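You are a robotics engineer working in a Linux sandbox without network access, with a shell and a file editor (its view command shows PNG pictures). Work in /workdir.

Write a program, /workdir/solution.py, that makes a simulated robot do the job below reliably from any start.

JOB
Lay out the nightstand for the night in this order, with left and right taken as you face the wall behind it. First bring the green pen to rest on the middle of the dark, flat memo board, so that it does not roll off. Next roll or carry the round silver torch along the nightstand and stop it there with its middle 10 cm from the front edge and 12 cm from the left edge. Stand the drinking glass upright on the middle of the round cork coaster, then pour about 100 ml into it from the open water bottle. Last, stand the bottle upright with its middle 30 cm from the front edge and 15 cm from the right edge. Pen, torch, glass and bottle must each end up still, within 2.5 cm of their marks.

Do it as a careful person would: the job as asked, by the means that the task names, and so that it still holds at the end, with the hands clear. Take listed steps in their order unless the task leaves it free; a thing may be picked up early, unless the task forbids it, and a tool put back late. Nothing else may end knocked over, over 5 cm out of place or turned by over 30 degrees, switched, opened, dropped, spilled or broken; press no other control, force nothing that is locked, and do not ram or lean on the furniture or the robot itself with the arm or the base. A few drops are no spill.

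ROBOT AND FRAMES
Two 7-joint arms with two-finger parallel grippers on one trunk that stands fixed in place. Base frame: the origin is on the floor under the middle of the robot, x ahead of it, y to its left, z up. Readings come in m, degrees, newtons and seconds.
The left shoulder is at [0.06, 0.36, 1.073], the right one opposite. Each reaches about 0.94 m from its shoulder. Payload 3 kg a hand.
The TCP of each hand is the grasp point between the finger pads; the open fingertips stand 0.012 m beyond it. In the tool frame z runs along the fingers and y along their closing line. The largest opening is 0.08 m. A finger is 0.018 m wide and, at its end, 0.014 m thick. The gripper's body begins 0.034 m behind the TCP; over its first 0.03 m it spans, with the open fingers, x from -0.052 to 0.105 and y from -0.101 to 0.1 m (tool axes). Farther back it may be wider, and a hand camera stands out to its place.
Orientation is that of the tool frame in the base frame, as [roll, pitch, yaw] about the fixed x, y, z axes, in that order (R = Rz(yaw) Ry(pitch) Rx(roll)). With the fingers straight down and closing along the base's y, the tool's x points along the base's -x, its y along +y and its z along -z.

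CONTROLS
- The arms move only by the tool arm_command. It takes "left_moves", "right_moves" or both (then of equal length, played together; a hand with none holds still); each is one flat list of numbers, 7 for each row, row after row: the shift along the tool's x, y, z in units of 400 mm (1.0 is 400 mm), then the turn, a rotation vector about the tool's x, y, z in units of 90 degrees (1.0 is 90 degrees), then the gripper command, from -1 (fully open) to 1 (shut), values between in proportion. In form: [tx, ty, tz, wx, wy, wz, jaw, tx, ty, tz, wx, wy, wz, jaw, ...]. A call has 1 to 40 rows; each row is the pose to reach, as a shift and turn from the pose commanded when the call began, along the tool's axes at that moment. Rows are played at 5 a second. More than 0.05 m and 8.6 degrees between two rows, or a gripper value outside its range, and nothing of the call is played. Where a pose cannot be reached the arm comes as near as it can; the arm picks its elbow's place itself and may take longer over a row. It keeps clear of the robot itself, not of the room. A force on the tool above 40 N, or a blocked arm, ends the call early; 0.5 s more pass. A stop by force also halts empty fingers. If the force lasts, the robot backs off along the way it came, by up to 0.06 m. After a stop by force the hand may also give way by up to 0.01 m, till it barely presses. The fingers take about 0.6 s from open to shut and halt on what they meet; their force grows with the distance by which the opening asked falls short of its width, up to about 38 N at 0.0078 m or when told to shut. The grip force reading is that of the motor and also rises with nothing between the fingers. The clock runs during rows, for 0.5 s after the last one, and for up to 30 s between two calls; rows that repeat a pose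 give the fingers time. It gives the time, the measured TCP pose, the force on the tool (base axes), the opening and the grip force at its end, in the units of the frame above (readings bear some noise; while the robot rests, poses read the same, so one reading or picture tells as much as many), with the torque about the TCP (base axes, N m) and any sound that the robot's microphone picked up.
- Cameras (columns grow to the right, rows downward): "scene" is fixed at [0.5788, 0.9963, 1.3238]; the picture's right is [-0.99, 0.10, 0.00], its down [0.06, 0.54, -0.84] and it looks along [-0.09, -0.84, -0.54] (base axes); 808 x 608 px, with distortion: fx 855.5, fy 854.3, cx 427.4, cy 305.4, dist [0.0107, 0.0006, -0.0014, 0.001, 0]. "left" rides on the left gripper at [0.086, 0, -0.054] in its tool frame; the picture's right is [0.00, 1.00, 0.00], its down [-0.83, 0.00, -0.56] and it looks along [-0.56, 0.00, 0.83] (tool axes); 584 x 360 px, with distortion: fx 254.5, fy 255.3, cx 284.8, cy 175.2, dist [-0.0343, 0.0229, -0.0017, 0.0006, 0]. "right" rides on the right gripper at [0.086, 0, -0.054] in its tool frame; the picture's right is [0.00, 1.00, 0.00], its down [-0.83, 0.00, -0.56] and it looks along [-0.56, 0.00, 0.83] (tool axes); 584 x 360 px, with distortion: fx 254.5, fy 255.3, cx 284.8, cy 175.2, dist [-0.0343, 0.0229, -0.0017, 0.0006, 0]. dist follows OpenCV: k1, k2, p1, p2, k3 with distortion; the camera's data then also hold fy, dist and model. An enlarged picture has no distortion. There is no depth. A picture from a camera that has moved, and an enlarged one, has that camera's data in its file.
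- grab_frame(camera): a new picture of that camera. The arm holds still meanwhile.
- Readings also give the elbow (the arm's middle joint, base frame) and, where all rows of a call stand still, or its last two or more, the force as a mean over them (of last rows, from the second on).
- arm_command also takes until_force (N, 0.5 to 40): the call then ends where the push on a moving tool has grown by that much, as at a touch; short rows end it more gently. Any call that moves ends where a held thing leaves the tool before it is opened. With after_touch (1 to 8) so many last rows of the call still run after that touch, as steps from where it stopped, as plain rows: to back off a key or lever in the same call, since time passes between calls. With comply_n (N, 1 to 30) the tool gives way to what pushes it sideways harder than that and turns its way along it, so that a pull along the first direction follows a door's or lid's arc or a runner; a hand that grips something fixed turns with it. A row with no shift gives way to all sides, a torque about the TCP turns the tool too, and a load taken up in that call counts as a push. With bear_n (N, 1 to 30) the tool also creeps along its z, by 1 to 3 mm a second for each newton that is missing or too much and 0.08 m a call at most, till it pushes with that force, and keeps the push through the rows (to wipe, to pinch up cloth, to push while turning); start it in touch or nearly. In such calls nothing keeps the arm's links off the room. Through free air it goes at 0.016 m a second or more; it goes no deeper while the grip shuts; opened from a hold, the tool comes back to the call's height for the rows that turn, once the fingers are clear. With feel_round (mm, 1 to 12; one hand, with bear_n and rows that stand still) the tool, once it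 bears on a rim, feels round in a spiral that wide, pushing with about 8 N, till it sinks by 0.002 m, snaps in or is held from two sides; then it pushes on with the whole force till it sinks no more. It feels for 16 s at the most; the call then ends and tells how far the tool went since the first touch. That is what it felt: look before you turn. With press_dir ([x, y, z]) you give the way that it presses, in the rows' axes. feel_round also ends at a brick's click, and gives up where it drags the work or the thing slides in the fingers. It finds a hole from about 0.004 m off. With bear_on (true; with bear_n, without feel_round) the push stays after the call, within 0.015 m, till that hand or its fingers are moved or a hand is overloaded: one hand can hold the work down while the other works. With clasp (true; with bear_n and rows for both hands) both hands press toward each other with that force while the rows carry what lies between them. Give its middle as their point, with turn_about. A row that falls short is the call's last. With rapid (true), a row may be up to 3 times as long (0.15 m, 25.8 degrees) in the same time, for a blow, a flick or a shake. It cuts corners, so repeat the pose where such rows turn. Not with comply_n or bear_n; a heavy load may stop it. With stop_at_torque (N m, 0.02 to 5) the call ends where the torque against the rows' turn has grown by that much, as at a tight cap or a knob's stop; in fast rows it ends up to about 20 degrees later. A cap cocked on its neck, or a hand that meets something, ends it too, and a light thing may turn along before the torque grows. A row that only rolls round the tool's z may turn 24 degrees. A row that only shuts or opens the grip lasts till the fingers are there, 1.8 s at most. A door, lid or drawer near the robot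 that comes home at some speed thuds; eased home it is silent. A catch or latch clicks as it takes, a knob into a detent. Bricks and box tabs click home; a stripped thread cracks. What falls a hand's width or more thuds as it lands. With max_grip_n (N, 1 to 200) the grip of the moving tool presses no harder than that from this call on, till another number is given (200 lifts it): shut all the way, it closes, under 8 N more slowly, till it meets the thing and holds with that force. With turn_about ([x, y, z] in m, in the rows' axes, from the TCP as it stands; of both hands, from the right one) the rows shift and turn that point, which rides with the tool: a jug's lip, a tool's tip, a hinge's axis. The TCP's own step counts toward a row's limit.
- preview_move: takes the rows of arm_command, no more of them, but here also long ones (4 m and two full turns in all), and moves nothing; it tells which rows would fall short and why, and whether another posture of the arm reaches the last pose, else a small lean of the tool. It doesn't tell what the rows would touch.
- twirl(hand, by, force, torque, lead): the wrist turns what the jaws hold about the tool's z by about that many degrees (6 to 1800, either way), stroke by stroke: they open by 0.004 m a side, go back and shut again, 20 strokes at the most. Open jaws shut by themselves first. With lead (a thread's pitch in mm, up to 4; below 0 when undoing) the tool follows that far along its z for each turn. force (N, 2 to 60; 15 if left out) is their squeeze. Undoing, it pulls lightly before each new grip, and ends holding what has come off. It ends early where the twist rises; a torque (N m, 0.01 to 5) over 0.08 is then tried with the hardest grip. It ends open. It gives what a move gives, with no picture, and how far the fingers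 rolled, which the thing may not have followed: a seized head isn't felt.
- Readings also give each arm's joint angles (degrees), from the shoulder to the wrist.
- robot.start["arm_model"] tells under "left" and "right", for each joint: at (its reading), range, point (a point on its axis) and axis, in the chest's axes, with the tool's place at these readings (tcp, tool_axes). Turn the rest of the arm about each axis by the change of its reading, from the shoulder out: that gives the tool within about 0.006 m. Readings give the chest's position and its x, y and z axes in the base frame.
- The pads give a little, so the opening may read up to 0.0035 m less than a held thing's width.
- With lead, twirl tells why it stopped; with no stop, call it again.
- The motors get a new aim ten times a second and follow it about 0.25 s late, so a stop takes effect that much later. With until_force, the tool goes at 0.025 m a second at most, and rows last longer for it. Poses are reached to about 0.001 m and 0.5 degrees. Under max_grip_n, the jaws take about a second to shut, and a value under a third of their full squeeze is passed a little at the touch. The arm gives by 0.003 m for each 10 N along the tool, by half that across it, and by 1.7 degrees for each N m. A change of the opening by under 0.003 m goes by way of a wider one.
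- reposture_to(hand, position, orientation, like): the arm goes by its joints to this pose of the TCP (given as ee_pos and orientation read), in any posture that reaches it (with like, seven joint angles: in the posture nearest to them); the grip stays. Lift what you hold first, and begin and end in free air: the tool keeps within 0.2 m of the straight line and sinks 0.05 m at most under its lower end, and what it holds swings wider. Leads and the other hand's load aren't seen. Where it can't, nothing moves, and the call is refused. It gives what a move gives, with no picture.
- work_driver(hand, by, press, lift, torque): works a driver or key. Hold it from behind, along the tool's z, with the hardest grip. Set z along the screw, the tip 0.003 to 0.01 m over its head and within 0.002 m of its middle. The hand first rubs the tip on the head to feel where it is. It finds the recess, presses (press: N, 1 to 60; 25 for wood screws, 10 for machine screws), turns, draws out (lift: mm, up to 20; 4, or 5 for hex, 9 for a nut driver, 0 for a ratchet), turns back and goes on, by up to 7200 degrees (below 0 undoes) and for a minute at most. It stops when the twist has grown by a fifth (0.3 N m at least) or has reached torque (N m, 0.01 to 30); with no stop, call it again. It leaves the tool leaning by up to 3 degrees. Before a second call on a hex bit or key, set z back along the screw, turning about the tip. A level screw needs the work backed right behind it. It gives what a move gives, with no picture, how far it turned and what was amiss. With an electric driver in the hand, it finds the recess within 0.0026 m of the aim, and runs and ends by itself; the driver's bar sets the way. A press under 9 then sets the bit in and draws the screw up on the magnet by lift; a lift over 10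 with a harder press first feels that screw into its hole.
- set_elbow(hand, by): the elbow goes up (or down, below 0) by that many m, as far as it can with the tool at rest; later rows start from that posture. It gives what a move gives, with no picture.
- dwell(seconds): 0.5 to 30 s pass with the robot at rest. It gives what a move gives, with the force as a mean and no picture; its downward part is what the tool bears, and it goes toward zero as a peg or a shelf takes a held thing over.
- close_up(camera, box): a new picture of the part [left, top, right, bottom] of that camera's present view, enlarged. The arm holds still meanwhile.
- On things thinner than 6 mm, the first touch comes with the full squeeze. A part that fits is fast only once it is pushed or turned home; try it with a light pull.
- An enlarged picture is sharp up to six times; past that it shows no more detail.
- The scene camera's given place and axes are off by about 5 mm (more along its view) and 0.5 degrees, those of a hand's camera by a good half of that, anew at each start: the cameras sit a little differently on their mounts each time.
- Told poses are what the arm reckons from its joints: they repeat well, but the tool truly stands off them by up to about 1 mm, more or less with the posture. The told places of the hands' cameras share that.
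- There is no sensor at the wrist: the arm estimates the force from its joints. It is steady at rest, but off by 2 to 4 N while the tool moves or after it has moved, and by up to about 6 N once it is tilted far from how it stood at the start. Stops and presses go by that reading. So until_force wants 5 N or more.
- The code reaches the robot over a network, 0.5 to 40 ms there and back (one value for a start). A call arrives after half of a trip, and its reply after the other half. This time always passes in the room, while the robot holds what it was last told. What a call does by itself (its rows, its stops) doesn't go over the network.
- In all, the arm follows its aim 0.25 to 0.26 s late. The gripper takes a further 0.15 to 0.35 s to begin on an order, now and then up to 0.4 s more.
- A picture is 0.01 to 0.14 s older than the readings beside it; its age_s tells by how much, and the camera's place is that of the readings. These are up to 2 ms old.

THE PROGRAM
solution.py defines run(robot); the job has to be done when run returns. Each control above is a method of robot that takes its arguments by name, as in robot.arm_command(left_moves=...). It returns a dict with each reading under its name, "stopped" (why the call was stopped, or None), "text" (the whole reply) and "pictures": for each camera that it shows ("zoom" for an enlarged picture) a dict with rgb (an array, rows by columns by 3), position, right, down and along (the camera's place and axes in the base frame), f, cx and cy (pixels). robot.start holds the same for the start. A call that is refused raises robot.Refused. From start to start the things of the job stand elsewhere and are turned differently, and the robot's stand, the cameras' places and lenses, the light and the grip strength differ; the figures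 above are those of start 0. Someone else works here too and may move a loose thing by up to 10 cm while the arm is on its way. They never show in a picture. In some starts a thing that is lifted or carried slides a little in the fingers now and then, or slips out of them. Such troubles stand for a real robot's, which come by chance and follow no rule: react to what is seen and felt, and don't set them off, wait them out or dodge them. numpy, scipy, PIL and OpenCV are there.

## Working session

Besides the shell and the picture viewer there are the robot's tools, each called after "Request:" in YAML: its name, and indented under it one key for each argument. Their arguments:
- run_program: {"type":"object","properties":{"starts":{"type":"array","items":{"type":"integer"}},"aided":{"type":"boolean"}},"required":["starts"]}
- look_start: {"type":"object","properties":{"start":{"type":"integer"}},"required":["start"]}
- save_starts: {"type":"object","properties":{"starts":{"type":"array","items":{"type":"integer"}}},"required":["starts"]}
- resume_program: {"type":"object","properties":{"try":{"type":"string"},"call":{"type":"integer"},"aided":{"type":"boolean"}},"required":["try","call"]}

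Start 0 reads:
time_s: 0.0
left_ee_pos: [0.5389, 0.0981, 0.8872]
left_orientation: [-180.0, 0.0, -180.0]
left_contact_force: [0.0, 0.0, 0.0]
left_torque: [0.0, 0.0, 0.0]
left_gripper_width: 0.0799
left_grasp_force: 0.0
left_joint angles: [27.4, 15.6, 1.3, 128.2, -0.6, 36.2, 29.1]
left_elbow: [0.205, 0.2832, 1.3548]
right_ee_pos: [0.5834, -0.3503, 0.9233]
right_orientation: [-180.0, 0.0, -180.0]
right_contact_force: [0.0, 0.0, 0.0]
right_torque: [0.0, 0.0, 0.0]
right_gripper_width: 0.0799
right_grasp_force: 0.1
right_joint angles: [0.8, 8.3, 0.2, 132.1, 0.0, 39.6, 1.1]
right_elbow: [0.1868, -0.358, 1.3741]
chest position: [-0.0002, 0.0002, 1.073]
chest axes: [[1.0, 0.0, 0.0], [0.0, 1.0, 0.0], [0.0, 0.0, 1.0]]
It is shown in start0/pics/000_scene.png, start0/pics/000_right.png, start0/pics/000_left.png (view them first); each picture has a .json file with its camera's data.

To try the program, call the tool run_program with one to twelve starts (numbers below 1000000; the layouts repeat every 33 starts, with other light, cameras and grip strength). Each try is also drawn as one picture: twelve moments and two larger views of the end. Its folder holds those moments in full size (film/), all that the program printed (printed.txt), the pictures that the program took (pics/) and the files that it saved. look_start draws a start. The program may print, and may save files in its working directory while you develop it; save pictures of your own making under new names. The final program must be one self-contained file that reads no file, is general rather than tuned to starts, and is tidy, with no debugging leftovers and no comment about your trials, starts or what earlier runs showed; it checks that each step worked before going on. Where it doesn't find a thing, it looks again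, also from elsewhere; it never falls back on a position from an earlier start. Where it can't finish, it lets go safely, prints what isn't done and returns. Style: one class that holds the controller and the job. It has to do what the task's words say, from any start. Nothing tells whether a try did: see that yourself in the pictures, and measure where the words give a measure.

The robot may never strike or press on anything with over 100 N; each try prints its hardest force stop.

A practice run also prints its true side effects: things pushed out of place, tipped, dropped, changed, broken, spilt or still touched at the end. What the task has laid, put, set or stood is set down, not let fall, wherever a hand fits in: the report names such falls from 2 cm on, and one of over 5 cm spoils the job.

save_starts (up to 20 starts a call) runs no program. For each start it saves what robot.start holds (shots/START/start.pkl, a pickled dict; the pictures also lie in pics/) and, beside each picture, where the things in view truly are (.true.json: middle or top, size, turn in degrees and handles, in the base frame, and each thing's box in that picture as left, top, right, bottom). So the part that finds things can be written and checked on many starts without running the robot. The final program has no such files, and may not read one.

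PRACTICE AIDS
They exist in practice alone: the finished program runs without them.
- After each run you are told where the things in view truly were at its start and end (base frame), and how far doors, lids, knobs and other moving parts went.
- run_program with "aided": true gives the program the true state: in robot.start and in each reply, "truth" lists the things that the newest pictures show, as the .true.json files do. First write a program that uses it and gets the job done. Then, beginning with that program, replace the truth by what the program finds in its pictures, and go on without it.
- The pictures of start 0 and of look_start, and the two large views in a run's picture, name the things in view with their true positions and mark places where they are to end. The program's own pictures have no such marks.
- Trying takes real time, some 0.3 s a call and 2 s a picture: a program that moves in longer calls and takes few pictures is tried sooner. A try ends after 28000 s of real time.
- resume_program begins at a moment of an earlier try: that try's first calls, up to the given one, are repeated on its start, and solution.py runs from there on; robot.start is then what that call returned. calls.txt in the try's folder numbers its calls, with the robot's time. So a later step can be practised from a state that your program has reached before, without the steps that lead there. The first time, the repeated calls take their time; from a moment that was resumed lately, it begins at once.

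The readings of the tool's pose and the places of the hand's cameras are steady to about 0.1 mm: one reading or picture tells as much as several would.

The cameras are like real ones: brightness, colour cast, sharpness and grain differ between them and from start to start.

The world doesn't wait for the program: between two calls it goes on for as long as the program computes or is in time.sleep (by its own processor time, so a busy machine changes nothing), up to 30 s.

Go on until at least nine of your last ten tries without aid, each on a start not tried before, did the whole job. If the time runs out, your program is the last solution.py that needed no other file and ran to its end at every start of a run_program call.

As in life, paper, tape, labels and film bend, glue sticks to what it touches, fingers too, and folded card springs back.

```bash
cd /workdir; ls -laR . | head -50; cat start0/pics/*.json; nproc; free -g; python3 -c "import sys, numpy, scipy, cv2, PIL; print(sys.version, numpy.__version__, scipy.__version__, cv2.__version__, PIL.__version__)"
```

```text
.:
total 16
drwxr-xr-x  4 agent agent 4096 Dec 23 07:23 .
drwxr-xr-x 22 root  root  4096 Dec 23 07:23 ..
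drwxr-xr-x  2 agent agent 4096 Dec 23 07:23 pics
drwxr-xr-x  3 agent agent 4096 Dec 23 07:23 start0

./pics:
total 8
drwxr-xr-x 2 agent agent 4096 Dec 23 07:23 .
drwxr-xr-x 4 agent agent 4096 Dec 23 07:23 ..

./start0:
total 12
drwxr-xr-x 3 agent agent 4096 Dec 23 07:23 .
drwxr-xr-x 4 agent agent 4096 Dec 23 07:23 ..
drwxr-xr-x 2 agent agent 4096 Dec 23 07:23 pics

./start0/pics:
total 1368
drwxr-xr-x 2 agent agent   4096 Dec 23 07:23 .
drwxr-xr-x 3 agent agent   4096 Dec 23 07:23 ..
-rw-r--r-- 1 agent agent    274 Jan  1  1970 000_left.json
-rw-r--r-- 1 agent agent 332621 Jan  1  1970 000_left.png
-rw-r--r-- 1 agent agent    274 Jan  1  1970 000_right.json
-rw-r--r-- 1 agent agent 306394 Jan  1  1970 000_right.png
-rw-r--r-- 1 agent agent    274 Jan  1  1970 000_scene.json
-rw-r--r-- 1 agent agent 734040 Jan  1  1970 000_scene.png
{"position": [0.4514, 0.0973, 0.9416], "right": [-0.0005, 1.0, 0.0008], "down": [0.8262, -0.0001, 0.5633], "along": [0.5633, 0.001, -0.8262], "f": 254.5, "cx": 284.8, "cy": 175.2, "fy": 255.3, "dist": [-0.0343, 0.0229, -0.0017, 0.0006, 0], "model": "radial", "age_s": 0.141}{"position": [0.4973, -0.3505, 0.9768], "right": [-0.0008, 1.0, 0.001], "down": [0.8265, 0.0001, 0.5629], "along": [0.5629, 0.0012, -0.8265], "f": 254.5, "cx": 284.8, "cy": 175.2, "fy": 255.3, "dist": [-0.0343, 0.0229, -0.0017, 0.0006, 0], "model": "radial", "age_s": 0.124}{"position": [0.5788, 0.9963, 1.3238], "right": [-0.9946, 0.1037, 0.0], "down": [0.0559, 0.5366, -0.842], "along": [-0.0873, -0.8374, -0.5395], "f": 855.5, "cx": 427.4, "cy": 305.4, "fy": 854.3, "dist": [0.0107, 0.0006, -0.0014, 0.001, 0], "model": "radial", "age_s": 0.138}2
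               total        used        free      shared  buff/cache   available
Mem:               3           0           3           0           0           3
Swap:              0           0           0
3.13.15 (main, Aug  5 2026, 12:25:43) [GCC 15.3.0] 2.3.5 1.16.1 4.12.0 12.3.0
```

View /workdir/start0/pics/000_scene.png

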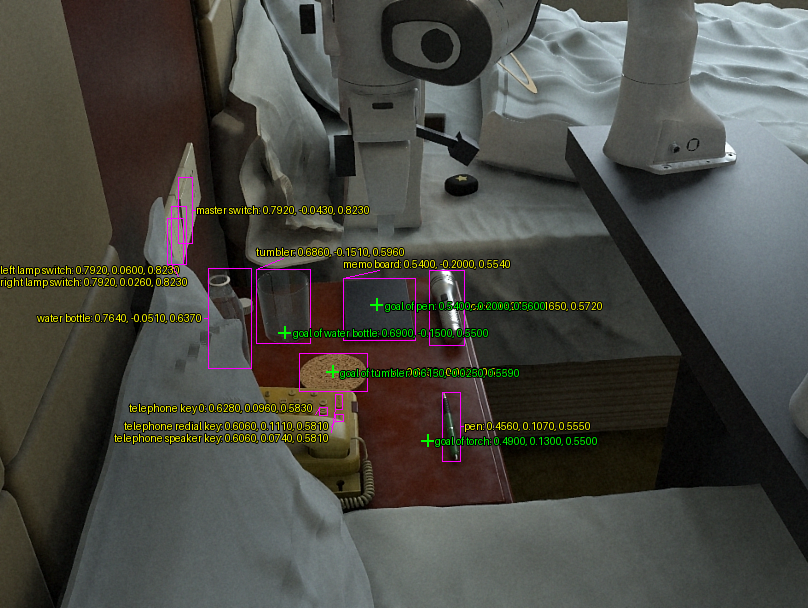

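View /workdir/start0/pics/000_left.png

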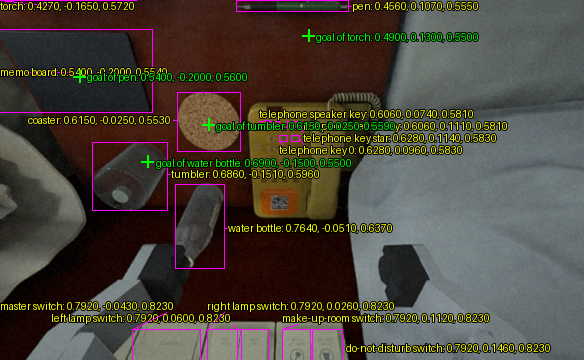

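View /workdir/start0/pics/000_right.png

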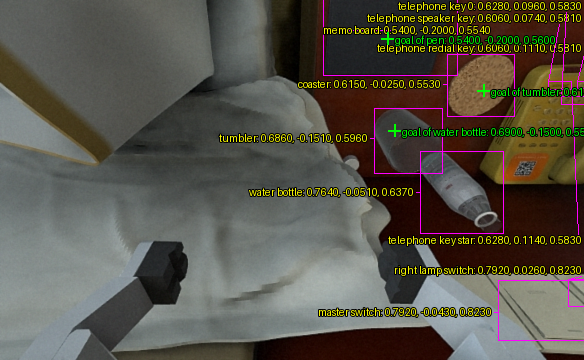

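Request:
save_starts:
  starts: [0,1,2,3,4,5,6,7,8,9,10,11,12,13,14,15,16,17,18,19]

```text
shots/0: start.pkl, pics/000_scene.true.json, pics/000_right.true.json, pics/000_left.true.json
shots/1: start.pkl, pics/000_scene.true.json, pics/000_right.true.json, pics/000_left.true.json
shots/2: start.pkl, pics/000_scene.true.json, pics/000_right.true.json, pics/000_left.true.json
shots/3: start.pkl, pics/000_scene.true.json, pics/000_right.true.json, pics/000_left.true.json
shots/4: start.pkl, pics/000_scene.true.json, pics/000_right.true.json, pics/000_left.true.json
shots/5: start.pkl, pics/000_scene.true.json, pics/000_right.true.json, pics/000_left.true.json
shots/6: start.pkl, pics/000_scene.true.json, pics/000_right.true.json, pics/000_left.true.json
shots/7: start.pkl, pics/000_scene.true.json, pics/000_right.true.json, pics/000_left.true.json
shots/8: start.pkl, pics/000_scene.true.json, pics/000_right.true.json, pics/000_left.true.json
shots/9: start.pkl, pics/000_scene.true.json, pics/000_right.true.json, pics/000_left.true.json
shots/10: start.pkl, pics/000_scene.true.json, pics/000_right.true.json, pics/000_left.true.json
shots/11: start.pkl, pics/000_scene.true.json, pics/000_right.true.json, pics/000_left.true.json
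shots/12: start.pkl, pics/000_scene.true.json, pics/000_right.true.json, pics/000_left.true.json
shots/13: start.pkl, pics/000_scene.true.json, pics/000_right.true.json, pics/000_left.true.json
shots/14: start.pkl, pics/000_scene.true.json, pics/000_right.true.json, pics/000_left.true.json
shots/15: start.pkl, pics/000_scene.true.json, pics/000_right.true.json, pics/000_left.true.json
shots/16: start.pkl, pics/000_scene.true.json, pics/000_right.true.json, pics/000_left.true.json
shots/17: start.pkl, pics/000_scene.true.json, pics/000_right.true.json, pics/000_left.true.json
shots/18: start.pkl, pics/000_scene.true.json, pics/000_right.true.json, pics/000_left.true.json
shots/19: start.pkl, pics/000_scene.true.json, pics/000_right.true.json, pics/000_left.true.json
```

```bash
cd /workdir; ls -la . shots shots/0 shots/0/pics; cat shots/0/pics/000_scene.true.json; python3 -c "
import pickle
d=pickle.load(open('shots/0/start.pkl','rb'))
for k,v in d.items():
    if k=='pictures':
        for c,p in v.items():
            print(c,{a:(b.shape if hasattr(b,'shape') else b) for a,b in p.items()})
    else: print(k,repr(v)[:3000])
"
```

```text
.:
total 20
drwxr-xr-x  5 agent agent 4096 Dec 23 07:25 .
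drwxr-xr-x 22 root  root  4096 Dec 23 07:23 ..
drwxr-xr-x  2 agent agent 4096 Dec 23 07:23 pics
drwxr-xr-x 22 agent agent 4096 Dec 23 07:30 shots
drwxr-xr-x  3 agent agent 4096 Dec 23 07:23 start0

shots:
total 88
drwxr-xr-x 22 agent agent 4096 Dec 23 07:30 .
drwxr-xr-x  5 agent agent 4096 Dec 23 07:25 ..
drwxr-xr-x  3 agent agent 4096 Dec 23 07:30 0
drwxr-xr-x  3 agent agent 4096 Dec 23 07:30 1
drwxr-xr-x  3 agent agent 4096 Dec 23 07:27 10
drwxr-xr-x  3 agent agent 4096 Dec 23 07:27 11
drwxr-xr-x  3 agent agent 4096 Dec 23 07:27 12
drwxr-xr-x  3 agent agent 4096 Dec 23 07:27 13
drwxr-xr-x  3 agent agent 4096 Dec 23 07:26 14
drwxr-xr-x  3 agent agent 4096 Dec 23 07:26 15
drwxr-xr-x  3 agent agent 4096 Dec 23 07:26 16
drwxr-xr-x  3 agent agent 4096 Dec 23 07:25 17
drwxr-xr-x  3 agent agent 4096 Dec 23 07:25 18
drwxr-xr-x  3 agent agent 4096 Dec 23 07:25 19
drwxr-xr-x  3 agent agent 4096 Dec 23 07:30 2
drwxr-xr-x  3 agent agent 4096 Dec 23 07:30 3
drwxr-xr-x  3 agent agent 4096 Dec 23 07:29 4
drwxr-xr-x  3 agent agent 4096 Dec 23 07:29 5
drwxr-xr-x  3 agent agent 4096 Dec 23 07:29 6
drwxr-xr-x  3 agent agent 4096 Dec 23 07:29 7
drwxr-xr-x  3 agent agent 4096 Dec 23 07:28 8
drwxr-xr-x  3 agent agent 4096 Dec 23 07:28 9

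shots/0:
total 2688
drwxr-xr-x  3 agent agent    4096 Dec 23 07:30 .
drwxr-xr-x 22 agent agent    4096 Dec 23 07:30 ..
drwxr-xr-x  2 agent agent    4096 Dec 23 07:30 pics
-rw-r--r--  1 agent agent 2740219 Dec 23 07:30 start.pkl

shots/0/pics:
total 1392
drwxr-xr-x 2 agent agent   4096 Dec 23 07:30 .
drwxr-xr-x 3 agent agent   4096 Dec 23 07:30 ..
-rw-r--r-- 1 agent agent    274 Jan  1  1970 000_left.json
-rw-r--r-- 1 agent agent 325380 Jan  1  1970 000_left.png
-rw-r--r-- 1 agent agent   3353 Jan  1  1970 000_left.true.json
-rw-r--r-- 1 agent agent    274 Jan  1  1970 000_right.json
-rw-r--r-- 1 agent agent 301851 Jan  1  1970 000_right.png
-rw-r--r-- 1 agent agent   3209 Jan  1  1970 000_right.true.json
-rw-r--r-- 1 agent agent    274 Jan  1  1970 000_scene.json
-rw-r--r-- 1 agent agent 758498 Jan  1  1970 000_scene.png
-rw-r--r-- 1 agent agent   3275 Jan  1  1970 000_scene.true.json
{"time_s": 0.0, "things": [{"name": "pen", "centre": [0.456, 0.107, 0.555], "size": [0.142, 0.012, 0.01], "yaw": -90.0, "tilt": 0, "foot_top_z": [0.55, 0.56], "box": [442, 392, 460, 461]}, {"name": "memo board", "centre": [0.54, -0.2, 0.554], "size": [0.11, 0.172, 0.008], "yaw": 0.0, "tilt": 0, "foot_top_z": [0.55, 0.557], "box": [343, 278, 415, 340]}, {"name": "torch", "centre": [0.427, -0.165, 0.572], "size": [0.167, 0.044, 0.044], "yaw": -90.0, "tilt": 0, "foot_top_z": [0.55, 0.594], "handles": [[0.426, -0.142, 0.568]], "box": [429, 270, 464, 345]}, {"name": "nightstand top", "top": [0.59, -0.023, 0.55], "size": [0.53, 0.36], "yaw": -90.0}, {"name": "tumbler", "centre": [0.686, -0.151, 0.596], "size": [0.08, 0.078, 0.092], "yaw": -7.0, "tilt": 0, "foot_top_z": [0.55, 0.642], "box": [256, 269, 310, 343]}, {"name": "coaster", "centre": [0.615, -0.025, 0.553], "size": [0.1, 0.1, 0.006], "yaw":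 -6.0, "tilt": 0, "foot_top_z": [0.55, 0.556], "box": [299, 353, 367, 391]}, {"name": "water bottle", "centre": [0.764, -0.051, 0.637], "size": [0.056, 0.056, 0.175], "yaw": 161.0, "tilt": 0, "foot_top_z": [0.55, 0.725], "box": [208, 268, 251, 368]}, {"name": "make-up-room switch", "centre": [0.792, 0.112, 0.823], "handles": [[0.788, 0.112, 0.801], [0.791, 0.112, 0.845]], "moves": "turns", "axis": [0.0, -1.0, 0.0], "pivot": [0.792, 0.112, 0.823], "now": -3.5, "shut_open": [-4.0, 4.0]}, {"name": "left lamp switch", "centre": [0.792, 0.06, 0.823], "handles": [[0.788, 0.06, 0.801], [0.791, 0.06, 0.845]], "moves": "turns", "axis": [0.0, -1.0, 0.0], "pivot": [0.792, 0.06, 0.823], "now": -3.5, "shut_open": [-4.0, 4.0], "box": [167, 218, 183, 264]}, {"name": "do-not-disturb switch", "centre": [0.792, 0.146, 0.823], "handles": [[0.788, 0.146, 0.801], [0.791, 0.146, 0.845]], "moves": "turns", "axis": [0.0, -1.0, 0.0], "pivot": [0.792, 0.146, 0.823], "now": -3.5, "shut_open": [-4.0, 4.0]}, {"name": "right lamp switch", "centre": [0.792, 0.026, 0.823], "handles": [[0.788, 0.026, 0.801], [0.791, 0.026, 0.845]], "moves": "turns", "axis": [0.0, -1.0, 0.0], "pivot": [0.792, 0.026, 0.823], "now": -3.5, "shut_open": [-4.0, 4.0], "box": [171, 206, 186, 264]}, {"name": "master switch", "centre": [0.792, -0.043, 0.823], "handles": [[0.791, -0.043, 0.801], [0.788, -0.043, 0.845]], "moves": "turns", "axis": [0.0, -1.0, 0.0], "pivot": [0.792, -0.043, 0.823], "now": 3.5, "shut_open": [-4.0, 4.0], "box": [178, 177, 192, 243]}, {"name": "telephone redial key", "centre": [0.606, 0.111, 0.581], "handles": [[0.606, 0.111, 0.583]], "moves": "slides", "axis": [0.11, 0.0, -0.99], "now": -0.0, "shut_open": [0.0, 0.002], "box": [335, 414, 343, 421]}, {"name": "telephone speaker key", "centre": [0.606, 0.074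, 0.581], "handles": [[0.606, 0.074, 0.583]], "moves": "slides", "axis": [0.11, 0.0, -0.99], "now": -0.0, "shut_open": [0.0, 0.002], "box": [335, 394, 342, 409]}, {"name": "telephone key 0", "centre": [0.628, 0.096, 0.583], "handles": [[0.628, 0.096, 0.585]], "moves": "slides", "axis": [0.11, 0.0, -0.99], "now": -0.0, "shut_open": [0.0, 0.002], "box": [319, 407, 327, 415]}, {"name": "telephone key star", "centre": [0.628, 0.114, 0.583], "handles": [[0.628, 0.114, 0.585]], "moves": "slides", "axis": [0.11, 0.0, -0.99], "now": -0.0, "shut_open": [0.0, 0.002]}]}stopped None
text 'time_s: 0.0\nleft_ee_pos: [0.5389, 0.0981, 0.8872]\nleft_orientation: [-180.0, 0.0, -180.0]\nleft_contact_force: [0.0, 0.0, 0.0]\nleft_torque: [0.0, 0.0, 0.0]\nleft_gripper_width: 0.0799\nleft_grasp_force: 0.0\nleft_joint angles: [27.4, 15.6, 1.3, 128.2, -0.6, 36.2, 29.1]\nleft_elbow: [0.205, 0.2832, 1.3548]\nright_ee_pos: [0.5834, -0.3503, 0.9233]\nright_orientation: [-180.0, 0.0, -180.0]\nright_contact_force: [0.0, 0.0, 0.0]\nright_torque: [0.0, 0.0, 0.0]\nright_gripper_width: 0.0799\nright_grasp_force: 0.1\nright_joint angles: [0.8, 8.3, 0.2, 132.1, 0.0, 39.6, 1.1]\nright_elbow: [0.1868, -0.358, 1.3741]\nchest position: [-0.0002, 0.0002, 1.073]\nchest axes: [[1.0, 0.0, 0.0], [0.0, 1.0, 0.0], [0.0, 0.0, 1.0]]'
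time_s 0.0
left_ee_pos [0.5389, 0.0981, 0.8872]
left_orientation [-180.0, 0.0, -180.0]
left_contact_force [0.0, 0.0, 0.0]
left_torque [0.0, 0.0, 0.0]
left_gripper_width 0.0799
left_grasp_force 0.0
left_joint angles [27.4, 15.6, 1.3, 128.2, -0.6, 36.2, 29.1]
left_elbow [0.205, 0.2832, 1.3548]
right_ee_pos [0.5834, -0.3503, 0.9233]
right_orientation [-180.0, 0.0, -180.0]
right_contact_force [0.0, 0.0, 0.0]
right_torque [0.0, 0.0, 0.0]
right_gripper_width 0.0799
right_grasp_force 0.1
right_joint angles [0.8, 8.3, 0.2, 132.1, 0.0, 39.6, 1.1]
right_elbow [0.1868, -0.358, 1.3741]
chest position [-0.0002, 0.0002, 1.073]
chest axes [[1.0, 0.0, 0.0], [0.0, 1.0, 0.0], [0.0, 0.0, 1.0]]
scene {'position': (3,), 'right': (3,), 'down': (3,), 'along': (3,), 'f': 855.5, 'cx': 427.4, 'cy': 305.4, 'fy': 854.3, 'dist': (5,), 'model': 'radial', 'age_s': 0.138, 'rgb': (608, 808, 3)}
right {'position': (3,), 'right': (3,), 'down': (3,), 'along': (3,), 'f': 254.5, 'cx': 284.8, 'cy': 175.2, 'fy': 255.3, 'dist': (5,), 'model': 'radial', 'age_s': 0.124, 'rgb': (360, 584, 3)}
left {'position': (3,), 'right': (3,), 'down': (3,), 'along': (3,), 'f': 254.5, 'cx': 284.8, 'cy': 175.2, 'fy': 255.3, 'dist': (5,), 'model': 'radial', 'age_s': 0.141, 'rgb': (360, 584, 3)}
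arm_model {'left': {'at': [27.36, 15.59, 1.31, 128.2, -0.59, 36.19, 29.1], 'range': [[-164.0, 164.0], [-99.0, 99.0], [-164.0, 164.0], [6.0, 174.0], [-164.0, 164.0], [-33.0, 179.0], [-209.0, 119.0]], 'point': [[0.06, 0.36, 0.0], [0.06, 0.36, 0.0], [0.1354, 0.321, 0.3044], [0.2051, 0.2828, 0.2822], [0.4619, 0.1409, 0.0212], [0.4619, 0.1409, 0.0212], [0.5389, 0.098, -0.0858]], 'axis': [[0.0, 0.0, -1.0], [0.4595, 0.8882, 0.0], [-0.2387, 0.1235, -0.9632], [0.4789, 0.8778, -0.0061], [-0.5163, 0.2873, 0.8068], [0.4862, 0.8738, -0.0001], [-0.0004, 0.0003, 1.0]], 'slides': [False, False, False, False, False, False, False], 'tcp': [0.5389, 0.098, -0.1858], 'tool_axes': [[-1.0, -0.0002, -0.0004], [-0.0002, 1.0, -0.0003], [0.0004, -0.0003, -1.0]]}, 'right': {'at': [0.81, 8.3, 0.25, 132.14, -0.04, 39.57, 1.06], 'range': [[-164.0, 164.0], [-99.0, 99.0], [-164.0, 164.0], [6.0, 174.0], [-164.0, 164.0], [-33.0, 179.0], [-209.0, 119.0]], 'point': [[0.06, -0.36, 0.0], [0.06, -0.36, 0.0], [0.1056, -0.3594, 0.3127], [0.1872, -0.3578, 0.3008], [0.4953, -0.352, 0.0573], [0.4953, -0.352, 0.0573], [0.5833, -0.3503, -0.0497]], 'axis': [[0.0, 0.0, 1.0], [-0.0142, 0.9999, 0.0], [0.1444, 0.002, 0.9895], [-0.0184, 0.9998, 0.0006], [0.6368, 0.0122, -0.771], [-0.019, 0.9998, 0.0002], [-0.0001, 0.0002, -1.0]], 'slides': [False, False, False, False, False, False, False], 'tcp': [0.5833, -0.3503, -0.1497], 'tool_axes': [[-1.0, -0.0005, 0.0001], [-0.0005, 1.0, 0.0002], [-0.0001, 0.0002, -1.0]]}}
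```

Request:
save_starts:
  starts: [20,21,22,23,24,25,26,27,28,29,30,31,32,33,34,35,36,37,38,39]

```text
shots/20: start.pkl, pics/000_scene.true.json, pics/000_right.true.json, pics/000_left.true.json
shots/21: start.pkl, pics/000_scene.true.json, pics/000_right.true.json, pics/000_left.true.json
shots/22: start.pkl, pics/000_scene.true.json, pics/000_right.true.json, pics/000_left.true.json
shots/23: start.pkl, pics/000_scene.true.json, pics/000_right.true.json, pics/000_left.true.json
shots/24: start.pkl, pics/000_scene.true.json, pics/000_right.true.json, pics/000_left.true.json
shots/25: start.pkl, pics/000_scene.true.json, pics/000_right.true.json, pics/000_left.true.json
shots/26: start.pkl, pics/000_scene.true.json, pics/000_right.true.json, pics/000_left.true.json
shots/27: start.pkl, pics/000_scene.true.json, pics/000_right.true.json, pics/000_left.true.json
shots/28: start.pkl, pics/000_scene.true.json, pics/000_right.true.json, pics/000_left.true.json
shots/29: start.pkl, pics/000_scene.true.json, pics/000_right.true.json, pics/000_left.true.json
shots/30: start.pkl, pics/000_scene.true.json, pics/000_right.true.json, pics/000_left.true.json
shots/31: start.pkl, pics/000_scene.true.json, pics/000_right.true.json, pics/000_left.true.json
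shots/32: start.pkl, pics/000_scene.true.json, pics/000_right.true.json, pics/000_left.true.json
shots/33: start.pkl, pics/000_scene.true.json, pics/000_right.true.json, pics/000_left.true.json
shots/34: start.pkl, pics/000_scene.true.json, pics/000_right.true.json, pics/000_left.true.json
shots/35: start.pkl, pics/000_scene.true.json, pics/000_right.true.json, pics/000_left.true.json
shots/36: start.pkl, pics/000_scene.true.json, pics/000_right.true.json, pics/000_left.true.json
shots/37: start.pkl, pics/000_scene.true.json, pics/000_right.true.json, pics/000_left.true.json
shots/38: start.pkl, pics/000_scene.true.json, pics/000_right.true.json, pics/000_left.true.json
shots/39: start.pkl, pics/000_scene.true.json, pics/000_right.true.json, pics/000_left.true.json
```

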